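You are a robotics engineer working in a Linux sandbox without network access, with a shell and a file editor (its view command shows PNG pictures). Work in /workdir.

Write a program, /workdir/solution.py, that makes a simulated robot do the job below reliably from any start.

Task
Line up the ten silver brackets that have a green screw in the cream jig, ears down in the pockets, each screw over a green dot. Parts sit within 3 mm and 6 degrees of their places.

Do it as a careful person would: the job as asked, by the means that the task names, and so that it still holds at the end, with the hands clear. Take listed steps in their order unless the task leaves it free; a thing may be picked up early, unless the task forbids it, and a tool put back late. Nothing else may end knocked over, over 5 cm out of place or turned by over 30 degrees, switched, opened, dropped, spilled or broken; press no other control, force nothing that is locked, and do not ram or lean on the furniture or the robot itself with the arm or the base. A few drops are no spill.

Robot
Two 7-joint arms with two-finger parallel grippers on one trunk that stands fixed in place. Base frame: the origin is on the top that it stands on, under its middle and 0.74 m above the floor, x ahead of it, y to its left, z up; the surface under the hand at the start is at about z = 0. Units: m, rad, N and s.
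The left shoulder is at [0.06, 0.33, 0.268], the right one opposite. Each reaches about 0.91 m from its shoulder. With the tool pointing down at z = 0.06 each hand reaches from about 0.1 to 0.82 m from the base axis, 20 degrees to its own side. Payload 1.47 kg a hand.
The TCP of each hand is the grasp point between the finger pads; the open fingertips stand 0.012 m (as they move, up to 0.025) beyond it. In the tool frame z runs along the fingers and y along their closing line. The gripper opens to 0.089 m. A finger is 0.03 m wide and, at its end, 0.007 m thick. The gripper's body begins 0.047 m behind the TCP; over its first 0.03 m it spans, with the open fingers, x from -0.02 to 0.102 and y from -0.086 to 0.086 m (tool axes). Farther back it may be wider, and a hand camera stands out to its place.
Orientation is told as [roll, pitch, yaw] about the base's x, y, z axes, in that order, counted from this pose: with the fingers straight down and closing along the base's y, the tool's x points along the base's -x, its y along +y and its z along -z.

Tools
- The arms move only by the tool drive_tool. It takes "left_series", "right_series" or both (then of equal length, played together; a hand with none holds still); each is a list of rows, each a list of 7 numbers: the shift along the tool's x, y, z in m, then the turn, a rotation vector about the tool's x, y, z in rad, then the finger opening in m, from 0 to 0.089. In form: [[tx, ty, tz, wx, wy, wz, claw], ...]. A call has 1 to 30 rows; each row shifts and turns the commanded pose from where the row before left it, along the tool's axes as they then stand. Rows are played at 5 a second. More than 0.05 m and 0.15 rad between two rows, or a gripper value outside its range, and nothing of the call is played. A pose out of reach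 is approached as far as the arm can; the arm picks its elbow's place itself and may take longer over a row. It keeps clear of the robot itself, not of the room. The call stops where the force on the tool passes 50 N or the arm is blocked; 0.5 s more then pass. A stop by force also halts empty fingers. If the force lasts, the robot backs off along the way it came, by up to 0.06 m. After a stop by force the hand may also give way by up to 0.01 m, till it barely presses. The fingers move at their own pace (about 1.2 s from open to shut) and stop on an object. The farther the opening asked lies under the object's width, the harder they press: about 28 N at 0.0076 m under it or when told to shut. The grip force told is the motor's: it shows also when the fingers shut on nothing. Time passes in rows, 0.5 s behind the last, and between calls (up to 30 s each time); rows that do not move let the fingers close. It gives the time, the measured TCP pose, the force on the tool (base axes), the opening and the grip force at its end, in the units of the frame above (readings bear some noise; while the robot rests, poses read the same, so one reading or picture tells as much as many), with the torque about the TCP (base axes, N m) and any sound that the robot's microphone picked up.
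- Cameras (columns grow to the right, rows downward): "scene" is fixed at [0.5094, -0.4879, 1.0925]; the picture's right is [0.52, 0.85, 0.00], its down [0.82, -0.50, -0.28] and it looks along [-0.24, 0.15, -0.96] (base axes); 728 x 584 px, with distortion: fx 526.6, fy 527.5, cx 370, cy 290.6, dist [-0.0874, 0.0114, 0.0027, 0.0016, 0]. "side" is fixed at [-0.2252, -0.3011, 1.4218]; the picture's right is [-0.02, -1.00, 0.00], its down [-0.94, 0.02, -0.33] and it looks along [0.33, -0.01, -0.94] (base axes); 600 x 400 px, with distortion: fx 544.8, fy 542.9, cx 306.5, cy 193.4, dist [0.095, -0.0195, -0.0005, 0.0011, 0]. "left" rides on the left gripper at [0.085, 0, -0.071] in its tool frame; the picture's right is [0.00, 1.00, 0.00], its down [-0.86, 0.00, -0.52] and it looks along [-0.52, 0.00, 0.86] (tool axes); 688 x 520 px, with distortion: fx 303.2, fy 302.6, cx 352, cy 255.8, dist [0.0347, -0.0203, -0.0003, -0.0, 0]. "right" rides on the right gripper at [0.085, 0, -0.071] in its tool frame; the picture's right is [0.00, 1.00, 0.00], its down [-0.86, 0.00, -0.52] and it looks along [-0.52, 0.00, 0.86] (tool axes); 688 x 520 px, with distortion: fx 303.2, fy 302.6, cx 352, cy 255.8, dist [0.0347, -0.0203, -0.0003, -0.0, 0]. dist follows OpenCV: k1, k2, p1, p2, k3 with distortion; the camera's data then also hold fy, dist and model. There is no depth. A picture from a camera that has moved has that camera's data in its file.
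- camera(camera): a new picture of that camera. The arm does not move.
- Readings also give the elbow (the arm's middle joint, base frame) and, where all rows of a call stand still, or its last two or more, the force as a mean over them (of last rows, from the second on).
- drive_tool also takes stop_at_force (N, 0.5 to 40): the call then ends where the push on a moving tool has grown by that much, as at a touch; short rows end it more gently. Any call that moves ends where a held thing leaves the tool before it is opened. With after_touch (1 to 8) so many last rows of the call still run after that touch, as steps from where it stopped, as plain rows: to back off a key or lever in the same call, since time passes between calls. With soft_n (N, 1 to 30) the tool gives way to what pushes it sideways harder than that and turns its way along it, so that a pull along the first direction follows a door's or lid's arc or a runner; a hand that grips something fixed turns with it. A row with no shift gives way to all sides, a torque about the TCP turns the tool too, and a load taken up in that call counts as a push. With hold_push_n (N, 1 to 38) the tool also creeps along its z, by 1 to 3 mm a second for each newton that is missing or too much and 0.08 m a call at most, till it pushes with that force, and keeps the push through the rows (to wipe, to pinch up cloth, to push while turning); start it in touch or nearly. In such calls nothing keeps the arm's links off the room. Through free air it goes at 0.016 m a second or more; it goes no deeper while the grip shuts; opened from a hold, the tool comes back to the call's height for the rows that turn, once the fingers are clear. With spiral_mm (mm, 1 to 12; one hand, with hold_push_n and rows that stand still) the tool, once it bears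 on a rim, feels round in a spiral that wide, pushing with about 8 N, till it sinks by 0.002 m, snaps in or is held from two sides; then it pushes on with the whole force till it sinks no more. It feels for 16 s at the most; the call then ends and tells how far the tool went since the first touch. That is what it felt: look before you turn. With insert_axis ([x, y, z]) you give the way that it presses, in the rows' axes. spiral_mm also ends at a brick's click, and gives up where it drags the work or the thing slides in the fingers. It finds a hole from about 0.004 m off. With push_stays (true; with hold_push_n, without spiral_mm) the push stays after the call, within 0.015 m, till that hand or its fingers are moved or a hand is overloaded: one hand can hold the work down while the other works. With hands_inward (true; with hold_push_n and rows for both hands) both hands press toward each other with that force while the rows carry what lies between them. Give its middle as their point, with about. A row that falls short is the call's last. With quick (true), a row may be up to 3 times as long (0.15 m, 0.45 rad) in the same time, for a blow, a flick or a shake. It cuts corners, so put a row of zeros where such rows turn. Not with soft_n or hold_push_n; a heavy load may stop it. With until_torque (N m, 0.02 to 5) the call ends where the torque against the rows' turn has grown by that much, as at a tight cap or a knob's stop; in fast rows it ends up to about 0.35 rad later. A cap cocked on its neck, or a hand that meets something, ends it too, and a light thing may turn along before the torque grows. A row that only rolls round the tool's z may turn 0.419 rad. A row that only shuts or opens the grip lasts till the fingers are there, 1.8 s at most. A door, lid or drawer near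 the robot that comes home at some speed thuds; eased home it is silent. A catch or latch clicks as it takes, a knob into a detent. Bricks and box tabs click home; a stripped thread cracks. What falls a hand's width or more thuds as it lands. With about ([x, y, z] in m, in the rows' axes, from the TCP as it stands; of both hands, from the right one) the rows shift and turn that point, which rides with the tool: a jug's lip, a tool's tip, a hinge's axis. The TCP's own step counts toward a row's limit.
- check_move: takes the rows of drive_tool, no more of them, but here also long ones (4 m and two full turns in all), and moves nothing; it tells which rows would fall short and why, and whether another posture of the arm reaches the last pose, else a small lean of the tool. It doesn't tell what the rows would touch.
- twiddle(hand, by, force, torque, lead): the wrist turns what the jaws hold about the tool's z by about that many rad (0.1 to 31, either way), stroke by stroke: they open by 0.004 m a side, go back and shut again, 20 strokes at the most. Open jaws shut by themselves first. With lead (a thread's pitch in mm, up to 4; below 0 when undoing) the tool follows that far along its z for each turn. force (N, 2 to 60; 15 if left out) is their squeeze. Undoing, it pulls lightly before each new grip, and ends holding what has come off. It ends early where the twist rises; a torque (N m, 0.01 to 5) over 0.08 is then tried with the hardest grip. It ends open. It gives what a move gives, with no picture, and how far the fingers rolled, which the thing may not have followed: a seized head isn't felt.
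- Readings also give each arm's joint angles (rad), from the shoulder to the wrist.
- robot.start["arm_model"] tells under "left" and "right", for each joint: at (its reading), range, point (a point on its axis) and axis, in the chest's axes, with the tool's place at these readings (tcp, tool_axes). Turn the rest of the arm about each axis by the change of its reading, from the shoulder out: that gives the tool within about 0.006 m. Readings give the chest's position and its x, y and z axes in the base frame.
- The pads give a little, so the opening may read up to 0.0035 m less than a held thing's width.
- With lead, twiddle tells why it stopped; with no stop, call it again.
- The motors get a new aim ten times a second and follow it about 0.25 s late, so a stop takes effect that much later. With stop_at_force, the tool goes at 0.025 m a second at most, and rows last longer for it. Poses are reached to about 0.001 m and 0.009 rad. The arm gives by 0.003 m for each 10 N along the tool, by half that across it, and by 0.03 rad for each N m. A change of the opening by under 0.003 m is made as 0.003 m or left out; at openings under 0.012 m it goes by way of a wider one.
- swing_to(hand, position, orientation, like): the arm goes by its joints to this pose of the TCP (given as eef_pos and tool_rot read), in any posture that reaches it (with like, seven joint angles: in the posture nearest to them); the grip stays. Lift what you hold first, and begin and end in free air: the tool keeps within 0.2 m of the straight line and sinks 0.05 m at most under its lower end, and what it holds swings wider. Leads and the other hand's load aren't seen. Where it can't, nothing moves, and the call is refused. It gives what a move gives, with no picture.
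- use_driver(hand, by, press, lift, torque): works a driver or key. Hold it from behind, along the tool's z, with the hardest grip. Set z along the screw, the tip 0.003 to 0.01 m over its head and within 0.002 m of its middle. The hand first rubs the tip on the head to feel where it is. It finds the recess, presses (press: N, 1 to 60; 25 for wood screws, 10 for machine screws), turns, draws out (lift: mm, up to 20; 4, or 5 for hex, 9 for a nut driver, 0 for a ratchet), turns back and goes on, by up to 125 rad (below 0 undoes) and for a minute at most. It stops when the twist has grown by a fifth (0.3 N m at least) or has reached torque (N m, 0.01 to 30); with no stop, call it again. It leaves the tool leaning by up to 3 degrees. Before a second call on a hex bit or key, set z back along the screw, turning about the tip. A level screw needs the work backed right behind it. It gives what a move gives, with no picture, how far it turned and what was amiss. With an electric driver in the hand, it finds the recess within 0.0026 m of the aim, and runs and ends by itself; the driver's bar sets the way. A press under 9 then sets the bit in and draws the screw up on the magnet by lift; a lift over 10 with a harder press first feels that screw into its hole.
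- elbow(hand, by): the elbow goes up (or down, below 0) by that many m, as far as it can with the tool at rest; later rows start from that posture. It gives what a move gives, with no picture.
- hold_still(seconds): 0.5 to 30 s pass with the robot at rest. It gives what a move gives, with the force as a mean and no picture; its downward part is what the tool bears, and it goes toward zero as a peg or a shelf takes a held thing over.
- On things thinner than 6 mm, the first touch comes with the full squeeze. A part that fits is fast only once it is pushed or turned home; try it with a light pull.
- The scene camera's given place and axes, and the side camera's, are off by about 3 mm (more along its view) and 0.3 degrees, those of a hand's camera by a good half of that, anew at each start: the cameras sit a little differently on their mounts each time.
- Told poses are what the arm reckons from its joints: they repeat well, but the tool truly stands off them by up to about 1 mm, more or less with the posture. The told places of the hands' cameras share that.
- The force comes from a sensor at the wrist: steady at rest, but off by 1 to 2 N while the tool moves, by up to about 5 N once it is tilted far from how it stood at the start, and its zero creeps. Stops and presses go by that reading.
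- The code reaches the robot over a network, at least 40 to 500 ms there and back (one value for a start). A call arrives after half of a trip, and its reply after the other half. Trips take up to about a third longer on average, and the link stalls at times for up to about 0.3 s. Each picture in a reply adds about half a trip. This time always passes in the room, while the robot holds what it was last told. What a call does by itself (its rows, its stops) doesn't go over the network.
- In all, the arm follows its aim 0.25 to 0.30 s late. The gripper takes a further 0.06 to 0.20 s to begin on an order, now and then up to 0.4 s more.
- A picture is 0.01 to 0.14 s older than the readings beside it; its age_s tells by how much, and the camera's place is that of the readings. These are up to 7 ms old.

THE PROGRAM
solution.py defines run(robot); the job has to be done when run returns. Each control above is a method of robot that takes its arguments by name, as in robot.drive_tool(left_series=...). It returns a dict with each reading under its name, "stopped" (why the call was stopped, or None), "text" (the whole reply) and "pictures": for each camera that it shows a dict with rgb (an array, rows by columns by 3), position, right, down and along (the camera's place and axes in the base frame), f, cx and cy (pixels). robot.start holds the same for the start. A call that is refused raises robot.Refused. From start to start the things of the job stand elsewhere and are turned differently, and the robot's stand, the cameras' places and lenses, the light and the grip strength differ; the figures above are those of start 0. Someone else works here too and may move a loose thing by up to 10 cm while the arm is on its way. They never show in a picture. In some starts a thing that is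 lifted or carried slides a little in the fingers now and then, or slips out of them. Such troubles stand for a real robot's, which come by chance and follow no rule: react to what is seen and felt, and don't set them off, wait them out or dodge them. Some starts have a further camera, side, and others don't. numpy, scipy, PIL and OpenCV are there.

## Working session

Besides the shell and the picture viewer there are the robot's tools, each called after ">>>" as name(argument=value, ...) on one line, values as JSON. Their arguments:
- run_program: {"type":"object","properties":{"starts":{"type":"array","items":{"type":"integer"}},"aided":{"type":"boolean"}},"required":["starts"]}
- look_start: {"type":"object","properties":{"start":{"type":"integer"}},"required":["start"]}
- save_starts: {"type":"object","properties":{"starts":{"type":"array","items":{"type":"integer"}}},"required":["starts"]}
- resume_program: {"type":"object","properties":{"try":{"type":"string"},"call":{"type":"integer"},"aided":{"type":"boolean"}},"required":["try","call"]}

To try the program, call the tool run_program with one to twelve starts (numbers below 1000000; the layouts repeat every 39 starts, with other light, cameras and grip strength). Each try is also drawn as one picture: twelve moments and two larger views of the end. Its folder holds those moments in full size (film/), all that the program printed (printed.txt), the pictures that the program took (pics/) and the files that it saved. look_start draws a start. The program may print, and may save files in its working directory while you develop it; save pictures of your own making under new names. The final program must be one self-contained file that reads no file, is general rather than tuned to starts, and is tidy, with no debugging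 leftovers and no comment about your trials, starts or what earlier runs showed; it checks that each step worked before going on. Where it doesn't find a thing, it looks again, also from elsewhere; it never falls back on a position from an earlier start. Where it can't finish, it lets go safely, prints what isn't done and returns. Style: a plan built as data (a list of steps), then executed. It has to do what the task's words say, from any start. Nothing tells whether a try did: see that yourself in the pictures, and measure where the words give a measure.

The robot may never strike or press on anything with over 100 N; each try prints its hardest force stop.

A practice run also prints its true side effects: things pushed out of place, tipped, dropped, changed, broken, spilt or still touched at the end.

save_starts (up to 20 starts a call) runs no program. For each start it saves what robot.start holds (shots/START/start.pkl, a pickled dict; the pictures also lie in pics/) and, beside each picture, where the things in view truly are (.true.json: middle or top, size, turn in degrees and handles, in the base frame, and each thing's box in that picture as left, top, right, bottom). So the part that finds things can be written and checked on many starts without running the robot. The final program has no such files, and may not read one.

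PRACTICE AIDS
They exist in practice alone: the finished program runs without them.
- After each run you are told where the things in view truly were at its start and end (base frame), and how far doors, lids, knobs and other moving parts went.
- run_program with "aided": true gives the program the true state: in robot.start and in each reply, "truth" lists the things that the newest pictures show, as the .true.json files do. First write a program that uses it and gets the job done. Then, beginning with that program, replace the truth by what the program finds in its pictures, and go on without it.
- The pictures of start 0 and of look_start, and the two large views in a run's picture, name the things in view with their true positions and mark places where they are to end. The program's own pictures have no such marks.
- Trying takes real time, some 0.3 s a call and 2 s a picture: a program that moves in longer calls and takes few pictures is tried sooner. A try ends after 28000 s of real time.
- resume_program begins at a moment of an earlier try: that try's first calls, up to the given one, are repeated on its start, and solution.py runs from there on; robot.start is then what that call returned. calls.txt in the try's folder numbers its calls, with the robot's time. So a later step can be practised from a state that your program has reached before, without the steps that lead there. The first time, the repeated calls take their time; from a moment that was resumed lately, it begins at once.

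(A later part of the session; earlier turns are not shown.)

```bash
cd /workdir && cat src/a_head.py src/b_kin.py src/c_body.py src/d_view.py src/e_room.py
```

```text
"""Line up the ten screw-bearing brackets in the cream jig.

The program surveys the table with its cameras, calibrates each hand camera on
the jig's green dots, and then carries one bracket after another into a pocket.
All motion is planned against a model of the arms, the mast, the walls and the
standing leaflets. Lengths are in m, angles in rad, poses are 4 x 4 matrices.
"""
from collections.abc import Callable
from contextlib import suppress
from dataclasses import dataclass, field, replace
from functools import cached_property
from itertools import product

import cv2
import numpy as np
from scipy import ndimage
from scipy.optimize import least_squares
from scipy.spatial.transform import Rotation

HANDS = ("left", "right")
OTHER = {"left": "right", "right": "left"}


class StepFailed(Exception):
    """A step did not work; the message says what was seen or felt."""


class NoWay(StepFailed):
    """An arm found no clear path."""


# ---------------------------------------------------------------- geometry

def pose(position=(0, 0, 0), rotvec=(0, 0, 0)):
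    matrix = np.eye(4)
    matrix[:3, :3] = Rotation.from_rotvec(rotvec).as_matrix()
    matrix[:3, 3] = position
    return matrix


def flat_pose(x, y, z, yaw):
    return pose((x, y, z), (0, 0, yaw))


def apply(matrix, points):
    return np.asarray(points) @ matrix[:3, :3].T + matrix[:3, 3]


def inverse(matrix):
    return np.linalg.inv(matrix)


def rotvec_of(rotation):
    return Rotation.from_matrix(rotation).as_rotvec()


def yaw_of(matrix):
    return np.arctan2(matrix[1, 0], matrix[0, 0])


def raised(matrix, height):
    return pose((0, 0, height)) @ matrix


def gap(a, b):
    """Distance and angle between two poses."""
    return np.linalg.norm(a[:3, 3] - b[:3, 3]), np.linalg.norm(rotvec_of(a[:3, :3].T @ b[:3, :3]))


def blend(a, b, share):
    turn = rotvec_of(a[:3, :3].T @ b[:3, :3])
    result = a @ pose(rotvec=share * turn)
    result[:3, 3] = a[:3, 3] + share * (b[:3, 3] - a[:3, 3])
    return result


def unit(vectors):
    return vectors / np.maximum(np.linalg.norm(vectors, axis=-1, keepdims=True), 1e-12)


# -------------------------------------------------------------- kinematics

FINGERS_DOWN = np.diag([-1.0, 1.0, -1.0, 1.0])
MIRROR = np.diag([1.0, -1.0, 1.0, 1.0])  # the left arm is the right arm's mirror image
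RIGHT_SHOULDER = np.array([0.06, -0.33, 0.268])
UPPER_ARM, ELBOW_IN, ELBOW_OUT, FOREARM, WRIST, HAND_LENGTH = 0.293, 0.0525, 0.0775, 0.3425, 0.076, 0.2467
LINKS = ((0, 0, 0), (-1, 0, 0), (1, 0, UPPER_ARM), (1, ELBOW_IN, 0), (1, ELBOW_OUT, FOREARM),
         (1, 0, 0), (-1, WRIST, HAND_LENGTH))  # quarter turns about x, shift along x, shift along z
JOINT_MIN = np.array([-3.054, -2.024, -3.054, -0.052, -3.054, -1.658, -3.054])
JOINT_MAX = np.array([3.054, 2.059, 3.054, 3.159, 3.054, 3.106, 3.054])
QUARTER_X = np.array([[1.0, 0, 0], [0, 0, -1], [0, 1, 0]])


def turns_about_z(angles):
    matrices = np.zeros((len(angles), 3, 3))
    matrices[:, 0, 0] = matrices[:, 1, 1] = np.cos(angles)
    matrices[:, 1, 0] = np.sin(angles)
    matrices[:, 0, 1] = -np.sin(angles)
    matrices[:, 2, 2] = 1
    return matrices


def link_frames(hand, postures):
    """Frames of the seven links for each posture; the last one is the tool's."""
    angles = np.array(postures, float, ndmin=2)
    angles[:, 3] = np.pi - angles[:, 3]
    frame = pose(RIGHT_SHOULDER) if hand == "right" else MIRROR @ pose(RIGHT_SHOULDER)
    frames = np.empty((len(angles), 7, 4, 4))
    for joint, (quarters, along_x, along_z) in enumerate(LINKS):
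        twist = np.linalg.matrix_power(QUARTER_X, quarters % 4)
        step = np.zeros((len(angles), 4, 4))
        step[:, :3, :3] = twist @ turns_about_z(angles[:, joint])
        step[:, :3, 3] = twist @ (along_x, 0, along_z)
        step[:, 3, 3] = 1
        frame = frames[:, joint] = frame @ step
    if hand == "left":
        frames[:, 6] = frames[:, 6] @ MIRROR
    return frames


def tool_pose(hand, posture):
    return link_frames(hand, posture)[0, 6]


def within_limits(postures, margin):
    return ((postures > JOINT_MIN + margin) & (postures < JOINT_MAX - margin)).all(axis=-1)


def postures_for(hand, tool, samples=240, margin=0.1):
    """All postures that put the tool at a pose, sampled over the last joint."""
    if hand == "left":
        tool = MIRROR @ tool @ MIRROR
    q7 = np.linspace(JOINT_MIN[6], JOINT_MAX[6], samples)
    wrist_axes = tool[:3, :3] @ turns_about_z(-q7) @ QUARTER_X
    reach = tool[:3, 3] - HAND_LENGTH * tool[:3, 2] - WRIST * wrist_axes[:, :, 0] - RIGHT_SHOULDER
    a = ELBOW_IN * ELBOW_OUT - UPPER_ARM * FOREARM
    b = ELBOW_IN * FOREARM + UPPER_ARM * ELBOW_OUT
    squares = ELBOW_IN ** 2 + UPPER_ARM ** 2 + ELBOW_OUT ** 2 + FOREARM ** 2
    stretch = ((reach ** 2).sum(axis=1) - squares) / (2 * np.hypot(a, b))
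    bend = np.arctan2(b, a) - np.arccos(np.clip(stretch, -1, 1))
    cos, sin, zero = np.cos(bend), np.sin(bend), np.zeros(samples)
    line = unit(np.stack([ELBOW_IN + ELBOW_OUT * cos + FOREARM * sin, zero,
                          UPPER_ARM + ELBOW_OUT * sin - FOREARM * cos], axis=1))
    forearm = np.stack([sin, zero, -cos], axis=1)
    along = (forearm * line).sum(axis=1)
    aside = unit(forearm - along[:, None] * line)
    local = np.stack([line, aside, np.cross(line, aside)], axis=1)

    # The arm swivels about the shoulder-wrist line till the forearm is square to joint 6.
    reach = unit(reach)
    lean = (reach * wrist_axes[:, :, 2]).sum(axis=1)
    first = unit(wrist_axes[:, :, 2] - lean[:, None] * reach)
    swivel_cos = -along * lean / np.sqrt(np.maximum((1 - along ** 2) * (1 - lean ** 2), 1e-12))
    swivel_sin = np.sqrt(np.clip(1 - swivel_cos ** 2, 0, 1))
    solvable = (np.abs(stretch) < 0.995) & (np.abs(swivel_cos) < 1)
    found = []
    for side in (1, -1):
        out = swivel_cos[:, None] * first + side * swivel_sin[:, None] * np.cross(reach, first)
        upper = np.stack([reach, out, np.cross(reach, out)], axis=2) @ local
        rest = np.swapaxes(upper @ QUARTER_X @ turns_about_z(bend) @ QUARTER_X, 1, 2) @ wrist_axes
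        q5, q6 = np.arctan2(rest[:, 0, 2], -rest[:, 1, 2]), np.arctan2(rest[:, 2, 0], rest[:, 2, 1])
        for flip in (1, -1):
            q1 = np.arctan2(flip * upper[:, 1, 2], flip * upper[:, 0, 2])
            q2 = flip * np.arccos(np.clip(upper[:, 2, 2], -1, 1))
            q3 = np.arctan2(flip * upper[:, 2, 1], -flip * upper[:, 2, 0])
            found.append(np.stack([q1, q2, q3, np.pi - bend, q5, q6, q7], axis=1)[solvable])
    found = np.vstack(found)
    return found[within_limits(found, margin)]


def step_toward(hand, postures, tool):
    """One least-motion step of each posture toward a tool pose, and the error before it."""
    frames = link_frames(hand, postures)
    now = frames[:, 6]
    signs = np.array([1, 1, 1, -1, 1, 1, 1]) * (1 if hand == "right" else -1)
    axes = frames[:, :, :3, 2] * signs[:, None]
    jacobian = np.concatenate([np.cross(axes, now[:, None, :3, 3] - frames[:, :, :3, 3]), axes], axis=2)
    error = np.hstack([tool[..., :3, 3] - now[:, :3, 3],
                       rotvec_of(tool[..., :3, :3] @ np.swapaxes(now[:, :3, :3], 1, 2))])
    normal = np.swapaxes(jacobian, 1, 2) @ jacobian + 1e-5 * np.eye(6)
    change = (jacobian @ np.linalg.solve(normal, error[:, :, None]))[:, :, 0]
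    return postures + change, np.abs(error).max(axis=1)


def follow(hand, postures, start, end, jerkiest):
    """Postures that the arm passes when it is driven along a line, and which ones get there."""
    distance, angle = gap(start, end)
    count = 1 + int(max(distance / 0.012, angle / 0.08))
    postures = np.array(postures, float, ndmin=2)
    track = [postures]
    for share in list(np.arange(1, count + 1) / count) + [1, 1]:
        postures, error = step_toward(hand, postures, blend(start, end, share))
        track.append(postures)
    track = np.stack(track, axis=1)
    smooth = np.abs(np.diff(track, axis=1)).max(axis=(1, 2)) < jerkiest
    return track, smooth & (error < 1e-3) & within_limits(track[:, 1:], 0.03).all(axis=1)


# ------------------------------------------------------ shapes of the robot

def both_sides(*spheres):
    return [(x, side * y, z, radius) for x, y, z, radius in spheres for side in (1, -1)]


LINK_SPHERES = (  # x, y, z, radius in each link's frame
    [(0, 0, -0.08, 0.055), (0, 0, -0.04, 0.055), (0, 0, 0, 0.058), (0, 0.04, 0, 0.058)],
    [(0, 0, 0.068, 0.058), (0, -0.055, 0.075, 0.055), (0, -0.105, 0.065, 0.058),
     (0, -0.105, 0.01, 0.055), (0, -0.15, 0, 0.05), (0, -0.195, 0, 0.048)],
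    [(0.005, 0.005, -0.06, 0.048), (0.03, 0.02, -0.025, 0.05), (0.0525, 0.025, 0, 0.052),
     (0.0525, -0.02, 0, 0.052)],
    [(0, 0, 0.068, 0.054), (0.04, -0.042, 0.07, 0.05), (0.075, -0.082, 0.06, 0.052),
     (0.0775, -0.085, 0.005, 0.052), (0.0775, -0.13, 0, 0.05), (0.0775, -0.175, 0, 0.05)],
    [(0, 0.005, -0.14, 0.047), (0, 0.04, -0.1, 0.04), (0, 0.06, -0.055, 0.04), (0, 0.055, 0, 0.045)],
    [(0, 0, 0.015, 0.05), (0.04, 0.005, 0.005, 0.052), (0.076, 0, 0, 0.048), (0.076, 0.04, 0, 0.046),
     (0.076, 0.08, 0, 0.046)],
    [(0.091, 0, -0.081, 0.022), (0.062, 0, -0.102, 0.012), (0.003, 0, -0.066, 0.028)]
    + both_sides((0, 0.042, -0.165, 0.016), (0, 0.018, -0.125, 0.042), (0, 0.025, -0.09, 0.036),
                 (0.003, 0.033, -0.066, 0.028), (-0.04, 0.01, -0.087, 0.02), (-0.04, 0.01, -0.108, 0.02)),
)
FINGER_SPHERES = both_sides(  # with the fingers wide open
    (0, 0.068, -0.065, 0.02), (0, 0.058, -0.042, 0.018), (0.007, 0.05, -0.02, 0.011), (-0.007, 0.05, -0.02, 0.011),
    (0.009, 0.048, 0.004, 0.009), (-0.009, 0.048, 0.004, 0.009))
SPHERES = np.array([sphere for link in LINK_SPHERES for sphere in link] + FINGER_SPHERES)
RADII = SPHERES[:, 3]
SPHERE_LINK = np.array([n for n, link in enumerate(LINK_SPHERES) for _ in link] + [6] * len(FINGER_SPHERES))
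IS_FINGER = np.arange(len(SPHERES)) >= len(SPHERES) - len(FINGER_SPHERES)
WIDE_OPEN = 0.089
FINGER_HALF_WIDTH = 0.015
MAST_SPHERES = np.array(
    [(0, 0, z, 0.052) for z in (0.01, 0.04, 0.065)]
    + both_sides(*[(x, 0.012, 0.098, 0.024) for x in np.arange(-0.11, 0.06, 0.0275)])
    + [(0.016 - 0.22 * z, 0, z, 0.03) for z in np.arange(0.13, 0.76, 0.035)]
    + [(-0.11, 0, 0.82, 0.1)])
BASE_SPHERES = np.array(both_sides(
    (0.06, 0.33, 0, 0.066), (0, 0.33, 0.03, 0.04), *[(0.06, 0.33, z, 0.055) for z in np.arange(0.03, 0.16, 0.03)]))
BRACKET_SPHERES = np.array(both_sides((0.046, 0.009, 0.004, 0.009), (-0.046, 0.009, 0.004, 0.009)))


def tip_length(opening):
    """How far the fingertips stand beyond the TCP; the fingers swing forward as they shut."""
    return np.sqrt(0.055 ** 2 - (opening / 2 - 0.009) ** 2) - 0.03


def sphere_centres(frames, opening):
    local = SPHERES[:, :3].copy()
    local[IS_FINGER, 1] -= np.sign(local[IS_FINGER, 1]) * (WIDE_OPEN - opening) / 2
    local[IS_FINGER, 2] += tip_length(opening) - tip_length(WIDE_OPEN)
    frames = frames[:, SPHERE_LINK]
    return np.einsum("nsij,sj->nsi", frames[:, :, :3, :3], local) + frames[:, :, :3, 3]


def finger_boxes(opening):
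    """Boxes in the tool's frame that hide things from the hand's own camera."""
    pad, tip = opening / 2, tip_length(opening)
    boxes = [((-0.03, -0.06, -0.1), (0.03, 0.06, -0.044))]
    for inner, outer, back, front, half in ((pad - 0.001, pad + 0.009, tip - 0.02, tip + 0.001, 0.016),
                                            (pad - 0.001, pad + 0.016, tip - 0.06, tip - 0.012, 0.017),
                                            (pad, pad + 0.045, tip - 0.1, tip - 0.04, 0.016)):
        boxes += [((-half, inner, back), (half, outer, front)), ((-half, -outer, back), (half, -inner, front))]
    return np.array(boxes)


def hidden_by_boxes(eye, points, boxes):
    """Whether the line from the eye to each point passes through one of the boxes."""
    rays = points - eye
    rays = np.where(np.abs(rays) < 1e-9, 1e-9, rays)[:, None, None, :]
    shares = (boxes - eye) / rays
    enter, leave = shares.min(axis=2).max(axis=2), shares.max(axis=2).min(axis=2)
    return ((enter < leave) & (enter < 1) & (leave > 0)).any(axis=1)


def hidden_by_spheres(eye, rays, spheres):
    """Whether each unit ray from the eye meets one of the spheres."""
    distances = np.linalg.norm(spheres[:, :3] - eye, axis=1)
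    reach = np.sqrt(np.maximum(distances ** 2 - spheres[:, 3] ** 2, 0))
    return (rays @ (spheres[:, :3] - eye).T > reach).any(axis=1)


def arm_spheres(hand, posture, opening=WIDE_OPEN):
    return np.column_stack([sphere_centres(link_frames(hand, posture), opening)[0], RADII])


def sphere_gaps(centres, radii, other_centres, other_radii):
    """Gaps between all spheres of one set and all of another, for each posture."""
    squares = ((centres ** 2).sum(axis=-1)[..., :, None] + (other_centres ** 2).sum(axis=-1)[..., None, :]
               - 2 * centres @ np.swapaxes(other_centres, -1, -2))
    return np.sqrt(np.maximum(squares, 0)) - radii[:, None] - other_radii


# ----------------------------------------------------------------- pictures

@dataclass
class View:
    """One picture with its camera; for a hand's camera also the hand's state."""
    rgb: np.ndarray
    camera: np.ndarray
    matrix: np.ndarray
    distortion: np.ndarray
    hand: str = None
    tool: np.ndarray = None
    opening: float = WIDE_OPEN
    covered: np.ndarray = None

    @classmethod
    def of(cls, picture):
        camera = pose(picture["position"])
        camera[:3, :3] = Rotation.from_matrix(
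            np.array([picture["right"], picture["down"], picture["along"]]).T).as_matrix()
        matrix = np.array([[picture["f"], 0, picture["cx"]], [0, picture.get("fy", picture["f"]), picture["cy"]],
                           [0, 0, 1]])
        rgb = np.asarray(picture["rgb"], np.float32)
        return cls(rgb, camera, matrix, np.array(picture.get("dist", np.zeros(5)), float))

    @property
    def eye(self):
        return self.camera[:3, 3]

    def project(self, points, camera=None):
        """Pixels of points in the base frame; those far out of view get negative ones."""
        local = apply(inverse(self.camera if camera is None else camera), points)
        depth = np.maximum(local[..., 2], 1e-6)
        x, y = local[..., 0] / depth, local[..., 1] / depth
        k1, k2, p1, p2, k3 = self.distortion
        r2 = x * x + y * y
        radial = 1 + r2 * (k1 + r2 * (k2 + r2 * k3))
        bent = np.stack([x * radial + 2 * p1 * x * y + p2 * (r2 + 2 * x * x),
                         y * radial + p1 * (r2 + 2 * y * y) + 2 * p2 * x * y], axis=-1)
        return np.where(r2[..., None] < 2.4, bent * np.diag(self.matrix)[:2] + self.matrix[:2, 2], -100.0)

    def rays(self, pixels):
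        flat = cv2.undistortPoints(np.array(pixels, float).reshape(-1, 1, 2), self.matrix, self.distortion)[:, 0]
        return unit(np.column_stack([flat, np.ones(len(flat))]) @ self.camera[:3, :3].T)

    def on_plane(self, pixels, height):
        """Points at a given height that these pixels show."""
        rays = self.rays(pixels)
        return self.eye + rays * ((height - self.eye[2]) / np.minimum(rays[:, 2:], -1e-6))

    def cover(self, spheres):
        """Mark the pixels in which the robot's arms and mast stand."""
        rows, columns = self.rgb.shape[:2]
        coarse = np.stack(np.meshgrid(np.arange(2, columns, 4), np.arange(2, rows, 4)), axis=-1)
        hidden = hidden_by_spheres(self.eye, self.rays(coarse), spheres).reshape(coarse.shape[:2])
        self.covered = cv2.resize(hidden.astype(np.float32), (columns, rows))

    def shows(self, points):
        """Whether points lie in the picture and clear of the robot."""
        pixels = self.project(points)
        rows, columns = self.rgb.shape[:2]
        shown = ((pixels >= 3) & (pixels < (columns - 4, rows - 4))).all(axis=-1) & (sample(self.covered, pixels) < 0.5)
        if self.hand:
            to_tool = inverse(self.tool)
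            shown[shown] = ~hidden_by_boxes(apply(to_tool, self.eye), apply(to_tool, points[shown]),
                                            finger_boxes(self.opening))
        return shown

    def pixel_size(self, points):
        """Length on a level surface that one pixel covers at these points, taken both ways."""
        here = self.project(points)
        along_x, along_y = (self.project(points + step) - here for step in ((1e-4, 0, 0), (0, 1e-4, 0)))
        area = np.abs(along_x[..., 0] * along_y[..., 1] - along_x[..., 1] * along_y[..., 0])
        return 1e-4 / np.sqrt(np.maximum(area, 1e-12))

    @cached_property
    def smooth(self):
        return cv2.GaussianBlur(self.rgb, (0, 0), 0.6)

    @cached_property
    def not_blue(self):
        """0 where a pixel has the table's blue, 1 where it has not."""
        red, _, blue = np.moveaxis(self.smooth, 2, 0)
        return np.clip((0.52 - (blue - red) / (blue + red + 8)) / 0.3, 0, 1)

    @cached_property
    def greenness(self):
        """Above 0.5 on the green of dots and screws, near 0 on metal, jig and table."""
        red, green, blue = np.moveaxis(self.smooth, 2, 0)
        return np.clip((green - 0.65 * red - 0.35 * blue) / (red + green + blue + 30) / 0.15, 0, 1)

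    @cached_property
    def glare(self):
        """1 inside patches that are burnt out to white."""
        return ndimage.minimum_filter(self.smooth.min(axis=2) > 240, 5).astype(np.float32)

    @cached_property
    def edge_tensor(self):
        """Products of the colour gradients, relative to the brightness around. Warmth tells metal from the jig."""
        warmth = cv2.GaussianBlur(self.rgb[..., 0] - self.rgb[..., 2], (0, 0), 0.8)
        layers = np.dstack([self.smooth, 5 * warmth])
        scale = 14 * (cv2.GaussianBlur(self.rgb.mean(axis=2), (0, 0), 2) + 15)[..., None]
        across, down = (cv2.Sobel(layers, cv2.CV_32F, *order) / scale for order in ((1, 0), (0, 1)))
        return np.dstack([(across * across).sum(axis=2), (across * down).sum(axis=2), (down * down).sum(axis=2)])

    def edge_strength(self, pixels, normals):
        """0 to 1 for how clear an edge with the given normal lies at each pixel."""
        xx, xy, yy = np.moveaxis(sample(self.edge_tensor, pixels), -1, 0)
        x, y = normals.T
        slope = np.sqrt(np.maximum((x * x - y * y) * (xx - yy) + 4 * x * y * xy, 0))
        return slope / (slope + 0.05)

    def nearest_edges(self, pixels, normals, reach):
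        """Offset along each normal to the clearest edge within reach, and that edge's strength."""
        steps = np.arange(-reach - 1, reach + 1.1, 0.5)
        profiles = self.edge_strength(pixels + steps[:, None, None] * normals, normals)
        peaks, each = profiles[2:-2].argmax(axis=0) + 2, np.arange(len(pixels))
        before, top, after = (profiles[peaks + shift, each] for shift in (-2, 0, 2))
        shift = np.clip((after - before) / np.maximum(2 * (2 * top - before - after), 1e-6), -0.5, 0.5)
        return steps[peaks] + shift, top * (top >= np.maximum(before, after))


def sample(image, pixels):
    """Image values at fractional pixels, given as an array of any shape that ends in 2."""
    count = pixels.size // 2
    padded = np.zeros((count // 1024 + 1, 1024, 2), np.float32)
    padded.reshape(-1, 2)[:count] = pixels.reshape(-1, 2)
    values = cv2.remap(image, padded, None, cv2.INTER_LINEAR, borderMode=cv2.BORDER_REPLICATE)
    return values.reshape(-1, *image.shape[2:])[:count].reshape(pixels.shape[:-1] + image.shape[2:])


def plane_grid(low, high, step, height):
    x, y = np.meshgrid(np.arange(low[0], high[0], step), np.arange(low[1], high[1], step), indexing="ij")
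    return np.stack([x, y, np.full_like(x, height)], axis=-1)


# ----------------------------------------------------------------- the room

CELL = 0.005
LEAFLET_HEIGHT, LEAFLET_RUN, LEAFLET_DEPTH = 0.265, 0.135, 0.193  # a sloping sheet and the stand behind it
CLUTTER_HEIGHT = 0.028
REAR_LIMIT = -0.33


def without_specks(mask, width):
    size = 2 * round(width / CELL / 2) + 1
    return ndimage.maximum_filter(ndimage.minimum_filter(mask, size), size)


class Room:
    """A map of the blue table. Walls stand where it ends, and leaflets lean against the far one."""

    def __init__(self):
        self.cells = plane_grid((-0.2, -1.2), (1.1, 1.2), CELL, 0)
        self.x, self.y = self.cells[:, 0, 0], self.cells[0, :, 1]
        self.weight = np.zeros(self.cells.shape[:2])
        self.blueness = np.zeros(self.cells.shape[:2])
        self.right, self.left, self.far = self.y[0], self.y[-1], self.x[-1]
        self.leaflets = np.zeros((0, 3))

    def add(self, view):
        """Blend a picture into the map; newer and closer pictures count for more."""
        shown = unit(view.eye - self.cells)[..., 2] > 0.45
        shown[shown] = view.shows(self.cells[shown])
        points = self.cells[shown]
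        pixels = view.project(points)
        blue = (sample(view.not_blue, pixels) < 0.3) & (sample(view.smooth, pixels)[:, 2] > 30)
        weight = view.pixel_size(points) ** -2
        self.weight[shown] = 0.7 * self.weight[shown] + weight
        self.blueness[shown] += (blue - self.blueness[shown]) * weight / self.weight[shown]

    def find_walls_and_leaflets(self):
        table = (self.blueness > 0.5) & (self.x > 0.1)[:, None]
        rows = np.flatnonzero(table.sum(axis=1) * CELL > 0.06)
        columns = np.flatnonzero(table.sum(axis=0) * CELL > 0.06)
        if len(rows) == 0 or len(columns) == 0:
            raise StepFailed("no picture shows the blue table")
        self.far, self.right = self.x[rows[-1]], self.y[columns[0]]
        past_left = self.weight[rows[0]:rows[-1], columns[-1] + 4:columns[-1] + 12] > 0
        self.left = self.y[columns[-1]] if past_left.size and past_left.mean() > 0.7 else self.y[-1]

        solid = self.blueness[:rows[-1] - 5] < 0.3
        solid[:, :columns[0] + 3] = False
        depth = np.cumprod(without_specks(solid, 0.13)[::-1], axis=0).sum(axis=0)
        fronts = np.maximum(self.x[len(solid) - 1] - CELL * depth, self.far - LEAFLET_DEPTH - 0.04)
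        runs, count = ndimage.label(depth > 0)
        strips = [strip for run in range(1, count + 1) for strip in
                  np.array_split(np.flatnonzero(runs == run), 1 + int((runs == run).sum() * CELL / 0.11))]
        self.leaflets = np.array([(fronts[strip].min(), self.y[strip[0]] - CELL, self.y[strip[-1]] + CELL)
                                  for strip in strips]).reshape(-1, 3)

    def wall_distance(self, points):
        x, y = points[..., 0], points[..., 1]
        return np.minimum.reduce([self.far - x, y - self.right, self.left - y, x - REAR_LIMIT])

    def leaflet_distance(self, points):
        """Signed distance to the wedges that rise from each leaflet's front edge."""
        front, right, left = self.leaflets.T
        x, y, z = (points[..., axis, None] for axis in range(3))
        over_slope = ((front - x) * LEAFLET_HEIGHT + z * LEAFLET_RUN) / np.hypot(LEAFLET_HEIGHT, LEAFLET_RUN)
        before = np.maximum(np.maximum(over_slope, z - LEAFLET_HEIGHT), front - x)
        beside = np.maximum(right - y, y - left)
        distances = np.where(beside > 0, np.hypot(np.maximum(before, 0), beside), before)
        return distances.min(axis=-1, initial=1.0)

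    def clutter(self):
        """Points that fill the low things on the table which are bulkier than a bracket."""
        points = self.cells[without_specks((self.blueness < 0.5) & (self.weight > 0), 0.02)]
        return np.vstack([points + (0, 0, height) for height in (0.008, 0.02)])

    def bare_spots(self, radius):
        """Points of the table around which it is bare."""
        around = CELL * ndimage.distance_transform_edt(self.blueness > 0.5)
        return self.cells[::12, ::12][around[::12, ::12] > radius]
```

```bash
cd /workdir && cat src/f_paths.py src/g_rig.py src/h_jig.py
```

```text
# ------------------------------------------------------------ path planning

JOINT_WEIGHTS = np.array([1, 1, 1, 1, 0.7, 0.7, 0.25])
DETOURS = np.random.default_rng(0).normal(size=(50, 7)) * np.linspace(0.05, 0.6, 50)[:, None]
SELF_PAIRS = ((SPHERE_LINK >= 4, SPHERE_LINK <= 1, 0.02),
              (SPHERE_LINK == 6, (SPHERE_LINK >= 2) & (SPHERE_LINK <= 4), 0.015))


def effort(a, b):
    return np.linalg.norm((a - b) * JOINT_WEIGHTS, axis=-1)


def between(a, b, step=0.03):
    return np.linspace(a, b, 2 + int(effort(a, b) / step))


@dataclass
class Planner:
    """Tests and finds paths for one arm while the other stands still."""
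    room: Room
    hand: str
    other_arm: np.ndarray
    opening: float
    load: np.ndarray = None  # pose of a held bracket in the tool's frame

    def clearances(self, postures, in_transit=True):
        """For each posture and kind of obstacle: 0 where the gap is only just safe, 1 where it is ample."""
        frames = link_frames(self.hand, postures)
        centres = sphere_centres(frames, self.opening)
        gaps = [(sphere_gaps(centres[:, a], RADII[a], centres[:, b], RADII[b]), least, least + 0.015)
                for a, b, least in SELF_PAIRS]
        radii, is_tip, far_out = RADII, IS_FINGER, SPHERE_LINK >= 3
        if self.load is not None:
            ears = apply(self.load, BRACKET_SPHERES[:, :3]) @ np.swapaxes(frames[:, 6, :3, :3], 1, 2)
            centres = np.concatenate([centres, ears + frames[:, 6, None, :3, 3]], axis=1)
            radii = np.append(radii, BRACKET_SPHERES[:, 3])
            is_tip, far_out = (np.append(mask, [True] * len(BRACKET_SPHERES)) for mask in (is_tip, far_out))
        padded = radii + np.where(is_tip, 0.026, 0.018) * (np.arange(len(radii)) < len(RADII))
        heights = centres[..., 2] - radii - CLUTTER_HEIGHT
        gaps += [
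            (self.room.wall_distance(centres) - radii, 0.018, 0.045),
            (self.room.leaflet_distance(centres) - radii, 0.01, 0.04),
            (heights + 0.008 * is_tip if in_transit else heights[:, ~is_tip], 0, 0.015),
            (sphere_gaps(centres[:, far_out], padded[far_out], BASE_SPHERES[:, :3], BASE_SPHERES[:, 3]), 0, 0.015),
            (sphere_gaps(centres, radii, MAST_SPHERES[:, :3], MAST_SPHERES[:, 3]), 0.003, 0.035),
            (sphere_gaps(centres, radii, self.other_arm[:, :3], self.other_arm[:, 3]), 0.03, 0.05)]
        return np.column_stack([(values.reshape(len(frames), -1).min(axis=1) - least) / (ample - least)
                                for values, least, ample in gaps])

    def stances(self, tool):
        """Clear postures for a tool pose in free air, and their least clearances."""
        postures = postures_for(self.hand, tool)
        if len(postures) == 0:
            return postures, np.zeros(0)
        clearances = self.clearances(postures).min(axis=1)
        return postures[clearances > 0], clearances[clearances > 0]

    def descents(self, postures, top, bottom, jerkiest=0.12):
        """Least clearance on the straight way down from each posture; negative where it can't be driven."""
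        track, reached = follow(self.hand, postures, top, bottom, jerkiest)
        track = track[:, ::-2]
        clearances = self.clearances(track.reshape(-1, 7), in_transit=False).reshape(len(track), -1).min(axis=1)
        return np.where(reached, clearances, -1.0)

    def leg_test(self, start, goal, ample):
        """A test for the legs of a trip, which may only come as close to things as its ends do, and near them."""
        ends = np.array([start, goal])
        at_ends = self.clearances(ends) - 0.1

        def is_clear(a, b):
            postures = between(a, b)
            near_ends = (at_ends + 2 * ample * effort(postures[:, None], ends)[..., None]).min(axis=1)
            return within_limits(b, 0.02) and (self.clearances(postures) >= np.minimum(near_ends, ample)).all()

        return is_clear

    def route(self, start, goal, random, level_only=False, skip=0):
        """Waypoints from one posture to another, or None. A load is kept low and level if that can be."""
        vias = (start + goal) / 2 + DETOURS
        paths = ([[start, goal]] + [[start, via, goal] for via in vias[within_limits(vias, 0.08)]])[skip:]
        tests = [self.leg_test(start, goal, ample) for ample in (1, 0.5)]
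        if self.load is not None:
            for path in filter(None, map(self.levelled, paths)):
                if all(map(tests[1], path, path[1:])):
                    return path
        if level_only:
            return None
        for is_clear, patience in zip(tests, (150, 600)):
            path = next((path for path in paths if all(map(is_clear, path, path[1:]))), None)
            path = path or grown_path(start, goal, is_clear, random, patience)
            if path:
                return path
        return None

    def levelled(self, path):
        """The path bent so that the load's height and tilt pass evenly from those at one end to the other, or None."""
        postures = np.vstack([between(a, b, 0.35)[:-1] for a, b in zip(path, path[1:])] + [path[-1]])
        first, last = link_frames(self.hand, [path[0], path[-1]])[:, 6] @ self.load
        third_rows = np.linspace(first[2], last[2], len(postures))
        for _ in range(6):
            loads = link_frames(self.hand, postures)[:, 6] @ self.load
            turns = np.cross(unit(third_rows[:, :3]), loads[:, 2, :3])
            loads[:, :3, :3] = loads[:, :3, :3] @ Rotation.from_rotvec(turns).as_matrix()
            loads[:, 2, 3] = third_rows[:, 3]
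            postures, error = step_toward(self.hand, postures, loads @ inverse(self.load))
        postures[0], postures[-1] = path[0], path[-1]
        if error[1:-1].max(initial=0) < 0.002 and effort(postures[1:], postures[:-1]).max() < 0.7:
            return list(postures)
        return None


def grown_path(start, goal, is_clear, random, patience):
    """Two random trees grown toward each other; the path between them is then cut short."""
    trees = [[[start]], [[goal]]]

    def extend(tree, target):
        branch = min(tree, key=lambda path: effort(path[-1], target))
        share = min(1, 0.5 / max(effort(branch[-1], target), 1e-9))
        step = branch[-1] + share * (target - branch[-1])
        if not is_clear(branch[-1], step):
            return None
        tree.append(branch + [step])
        return tree[-1]

    for turn in range(patience):
        target = start + random.random() * (goal - start) + random.normal(size=7) * random.uniform(0.2, 1.5)
        grown = met = extend(trees[turn % 2], np.clip(target, JOINT_MIN + 0.1, JOINT_MAX - 0.1))
        while met:
            met = extend(trees[1 - turn % 2], grown[-1])
            if met and effort(met[-1], grown[-1]) < 1e-6:
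                path = grown + met[-2::-1]
                return cut_short(path[::-1] if turn % 2 else path, is_clear)
    return None


def cut_short(path, is_clear):
    if len(path) <= 2:
        return path
    farthest = next((n for n in range(len(path) - 1, 1, -1) if is_clear(path[0], path[n])), 1)
    return [path[0]] + cut_short(path[farthest:], is_clear)


# ---------------------------------------------------------------- the robot

class Rig:
    """The robot's controls in terms of poses, with its latest readings."""

    def __init__(self, robot):
        self.robot = robot
        self.readings = robot.start
        self.told_mount = {hand: inverse(self.tool(hand)) @ View.of(robot.start["pictures"][hand]).camera
                           for hand in HANDS}
        self.mount = dict(self.told_mount)
        self.asked_opening = {hand: WIDE_OPEN for hand in HANDS}

    def tool(self, hand):
        turn = Rotation.from_euler("xyz", self.readings[hand + "_tool_rot"]).as_rotvec()
        return pose(self.readings[hand + "_eef_pos"], turn) @ FINGERS_DOWN

    def posture(self, hand):
        return np.array(self.readings[hand + "_joint angles"], float)

    def opening(self, hand):
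        return self.readings[hand + "_width"]

    def holds(self, hand):
        """Whether something keeps the fingers from shutting as far as asked."""
        return self.opening(hand) > self.asked_opening[hand] + 0.004

    def settle(self):
        self.readings = self.robot.hold_still(seconds=0.5)

    def spheres(self, hand):
        return arm_spheres(hand, self.posture(hand), self.opening(hand))

    def sight_blockers(self, camera, spheres=None):
        """The robot's spheres that a camera can have in view; its own hand is left out."""
        arms = [self.spheres(hand) for hand in HANDS if hand != camera]
        if camera in HANDS:
            arms.append((self.spheres(camera) if spheres is None else spheres)[SPHERE_LINK <= 4])
        return np.vstack(arms + [MAST_SPHERES, BASE_SPHERES])

    def view_of(self, camera, picture):
        view = View.of(picture)
        if camera in HANDS:
            view.hand, view.tool, view.opening = camera, self.tool(camera), self.opening(camera)
            view.camera = view.tool @ self.mount[camera]
        view.cover(self.sight_blockers(camera))
        return view

    def look(self, camera):
        self.settle()
        return self.view_of(camera, self.robot.camera(camera=camera)["pictures"][camera])

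    def play(self, hand, rows, **options):
        """Play rows for one hand; returns why they were stopped, or None."""
        try:
            self.readings = self.robot.drive_tool(**{hand + "_series": rows}, **options)
        except self.robot.Refused as refusal:
            raise StepFailed(f"a move of the {hand} hand was refused: {refusal}") from refusal
        return self.readings["stopped"]

    def drive(self, hand, goal, stride=0.02, **options):
        """Drive the tool along a straight line to a pose."""
        start = self.tool(hand)
        distance, angle = gap(start, goal)
        count = min(30, 1 + int(max(distance / stride, angle / 0.1)))
        poses = [blend(start, goal, share) for share in np.linspace(0, 1, count + 1)]
        steps = [inverse(a) @ b for a, b in zip(poses, poses[1:])]
        rows = [[*map(float, step[:3, 3]), *map(float, rotvec_of(step[:3, :3])), self.asked_opening[hand]]
                for step in steps]
        return self.play(hand, rows, **options)

    def set_opening(self, hand, opening):
        if opening != self.asked_opening[hand]:
            self.asked_opening[hand] = opening
            self.play(hand, [[0, 0, 0, 0, 0, 0, opening]])

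    def swing(self, hand, posture):
        """Go by the joints to a nearby posture; returns False where that is refused."""
        tool = tool_pose(hand, posture)
        angles = Rotation.from_matrix((tool @ FINGERS_DOWN)[:3, :3]).as_euler("xyz")
        try:
            self.readings = self.robot.swing_to(hand=hand, position=tool[:3, 3].tolist(),
                                                orientation=angles.tolist(), like=posture.tolist())
        except self.robot.Refused:
            return False
        return True


# ------------------------------------------------------------------ the jig

POCKETS = 10
PITCH = 0.04
JIG_FLOOR = 0.008
DOT_IN_POCKET = np.array([0.0083, 0.0132, 0])
DOT_DIAMETER = 0.01


def pocket_pose(jig, number):
    """Where a bracket lies in a pocket. The jig's frame is a bracket's, midway along the row."""
    return jig @ pose((0, (number - (POCKETS - 1) / 2) * PITCH, 0))


def dot_places(jig):
    return np.array([apply(pocket_pose(jig, number), DOT_IN_POCKET) for number in range(POCKETS)])


def find_dots(view):
    """Pixels of the middles of the round green dots that lie wholly in view on a cream ground."""
    count, labels, boxes, _ = cv2.connectedComponentsWithStats((view.greenness > 0.5).astype(np.uint8))
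    around = np.linspace(0, 2 * np.pi, 16, endpoint=False)
    ring = DOT_DIAMETER * np.column_stack([np.cos(around), np.sin(around), 0 * around])
    dots = []
    for label in np.flatnonzero(boxes[1:, cv2.CC_STAT_AREA] >= 6) + 1:
        points = view.on_plane(np.argwhere(labels == label)[:, ::-1], JIG_FLOOR)
        areas = view.pixel_size(points) ** 2
        if not 0.6 < np.sqrt(4 * areas.sum() / np.pi) / DOT_DIAMETER < 1.4:
            continue
        middle = np.average(points, axis=0, weights=areas)
        narrow, wide = np.sqrt(np.linalg.eigvalsh(np.cov(points[:, :2].T, aweights=areas)))
        ground = view.project(middle + ring)
        if (wide - narrow < 0.5 * np.sqrt(areas.mean()) and view.shows(middle + ring).all()
                and sample(view.not_blue, ground).min() > 0.7 and sample(view.greenness, ground).max() < 0.4):
            dots.append(view.project(middle))
    return np.array(dots).reshape(-1, 2)


def dots_on_floor(view):
    pixels = find_dots(view)
    return pixels, view.on_plane(pixels, JIG_FLOOR) if len(pixels) else np.zeros((0, 3))


def find_jig(views):
    """The jig's pose from its row of ten dots, or None."""
    dots = np.vstack([dots_on_floor(view)[1] for view in views])
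    lengths = np.linalg.norm(dots[:, None] - dots, axis=2)
    rows = [np.linspace(dots[a], dots[b], POCKETS)
            for a, b in np.argwhere(np.abs(lengths - (POCKETS - 1) * PITCH) < PITCH / 4)]

    def misses(row):
        return np.minimum(np.linalg.norm(row[:, None] - dots, axis=2).min(axis=1), 0.01)

    row = min(rows, key=lambda row: misses(row).sum(), default=None)
    if row is None or (misses(row) < 0.01).sum() < POCKETS - 3:
        return None

    # The dots lie off the jig's middle line, on the side where less of the jig is left.
    along = unit(row[-1] - row[0])
    aside = np.linspace(0.05, 0.08, 13)[:, None, None] * np.cross(along, (0, 0, 1))
    one, other = (row + aside).reshape(-1, 3), (row - aside).reshape(-1, 3)
    surplus = sum(((sample(view.not_blue, view.project(one)) - sample(view.not_blue, view.project(other)))
                   * (view.shows(one) & view.shows(other))).sum() for view in views)
    yaw = np.arctan2(along[1], along[0]) + (np.pi / 2 if surplus > 0 else -np.pi / 2)
    return flat_pose(*row.mean(axis=0)[:2], JIG_FLOOR, yaw) @ pose(-DOT_IN_POCKET)


def match_dots(view, jig, within):
    """The dots found in a picture: their pixels, their pocket numbers and how far off they lie."""
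    pixels, points = dots_on_floor(view)
    offsets = points[:, None] - dot_places(jig)
    found, numbers = np.nonzero(np.linalg.norm(offsets, axis=2) < within)
    return pixels[found], numbers, offsets[found, numbers]


def calibrate(views, mount, jig):
    """A hand camera's true mount and the jig's pose that explain the dots best, and the misfit in pixels."""
    matches = [match_dots(view, jig, PITCH / 3)[:2] for view in views]
    spread = np.array([0.002] * 3 + [0.003] * 3 + [0.02, 0.02, 0.05])

    def varied(change):
        return mount @ pose(change[:3], change[3:6]), jig @ flat_pose(*change[6:8], 0, change[8])

    def misfit(change):
        new_mount, new_jig = varied(change)
        dots = dot_places(new_jig)
        return np.concatenate([(view.project(dots[numbers], view.tool @ new_mount) - pixels).ravel()
                               for view, (pixels, numbers) in zip(views, matches)])

    best = least_squares(lambda change: np.concatenate([misfit(change), change / spread]), np.zeros(9),
                         x_scale=spread, loss="soft_l1").x
    return *varied(best), misfit(best)


def refit_jig(view, jig, number):
    """The jig as one picture shows it around a pocket; an arm's own reckoning varies along the row."""
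    pixels, numbers, _ = match_dots(view, jig, 0.006)
    near = np.abs(numbers - number) <= 3
    pocket = pocket_pose(jig, number)
    spread = np.array([0.0015, 0.0015, 0.0015, 0.003])

    def varied(change):
        return pocket @ flat_pose(*change) @ inverse(pocket) @ jig

    def misfit(change):
        off = view.project(dot_places(varied(change))[numbers[near]]) - pixels[near]
        return np.append(off.ravel() / 0.4, change / spread)

    return varied(least_squares(misfit, np.zeros(4), x_scale=spread, loss="soft_l1").x)
```

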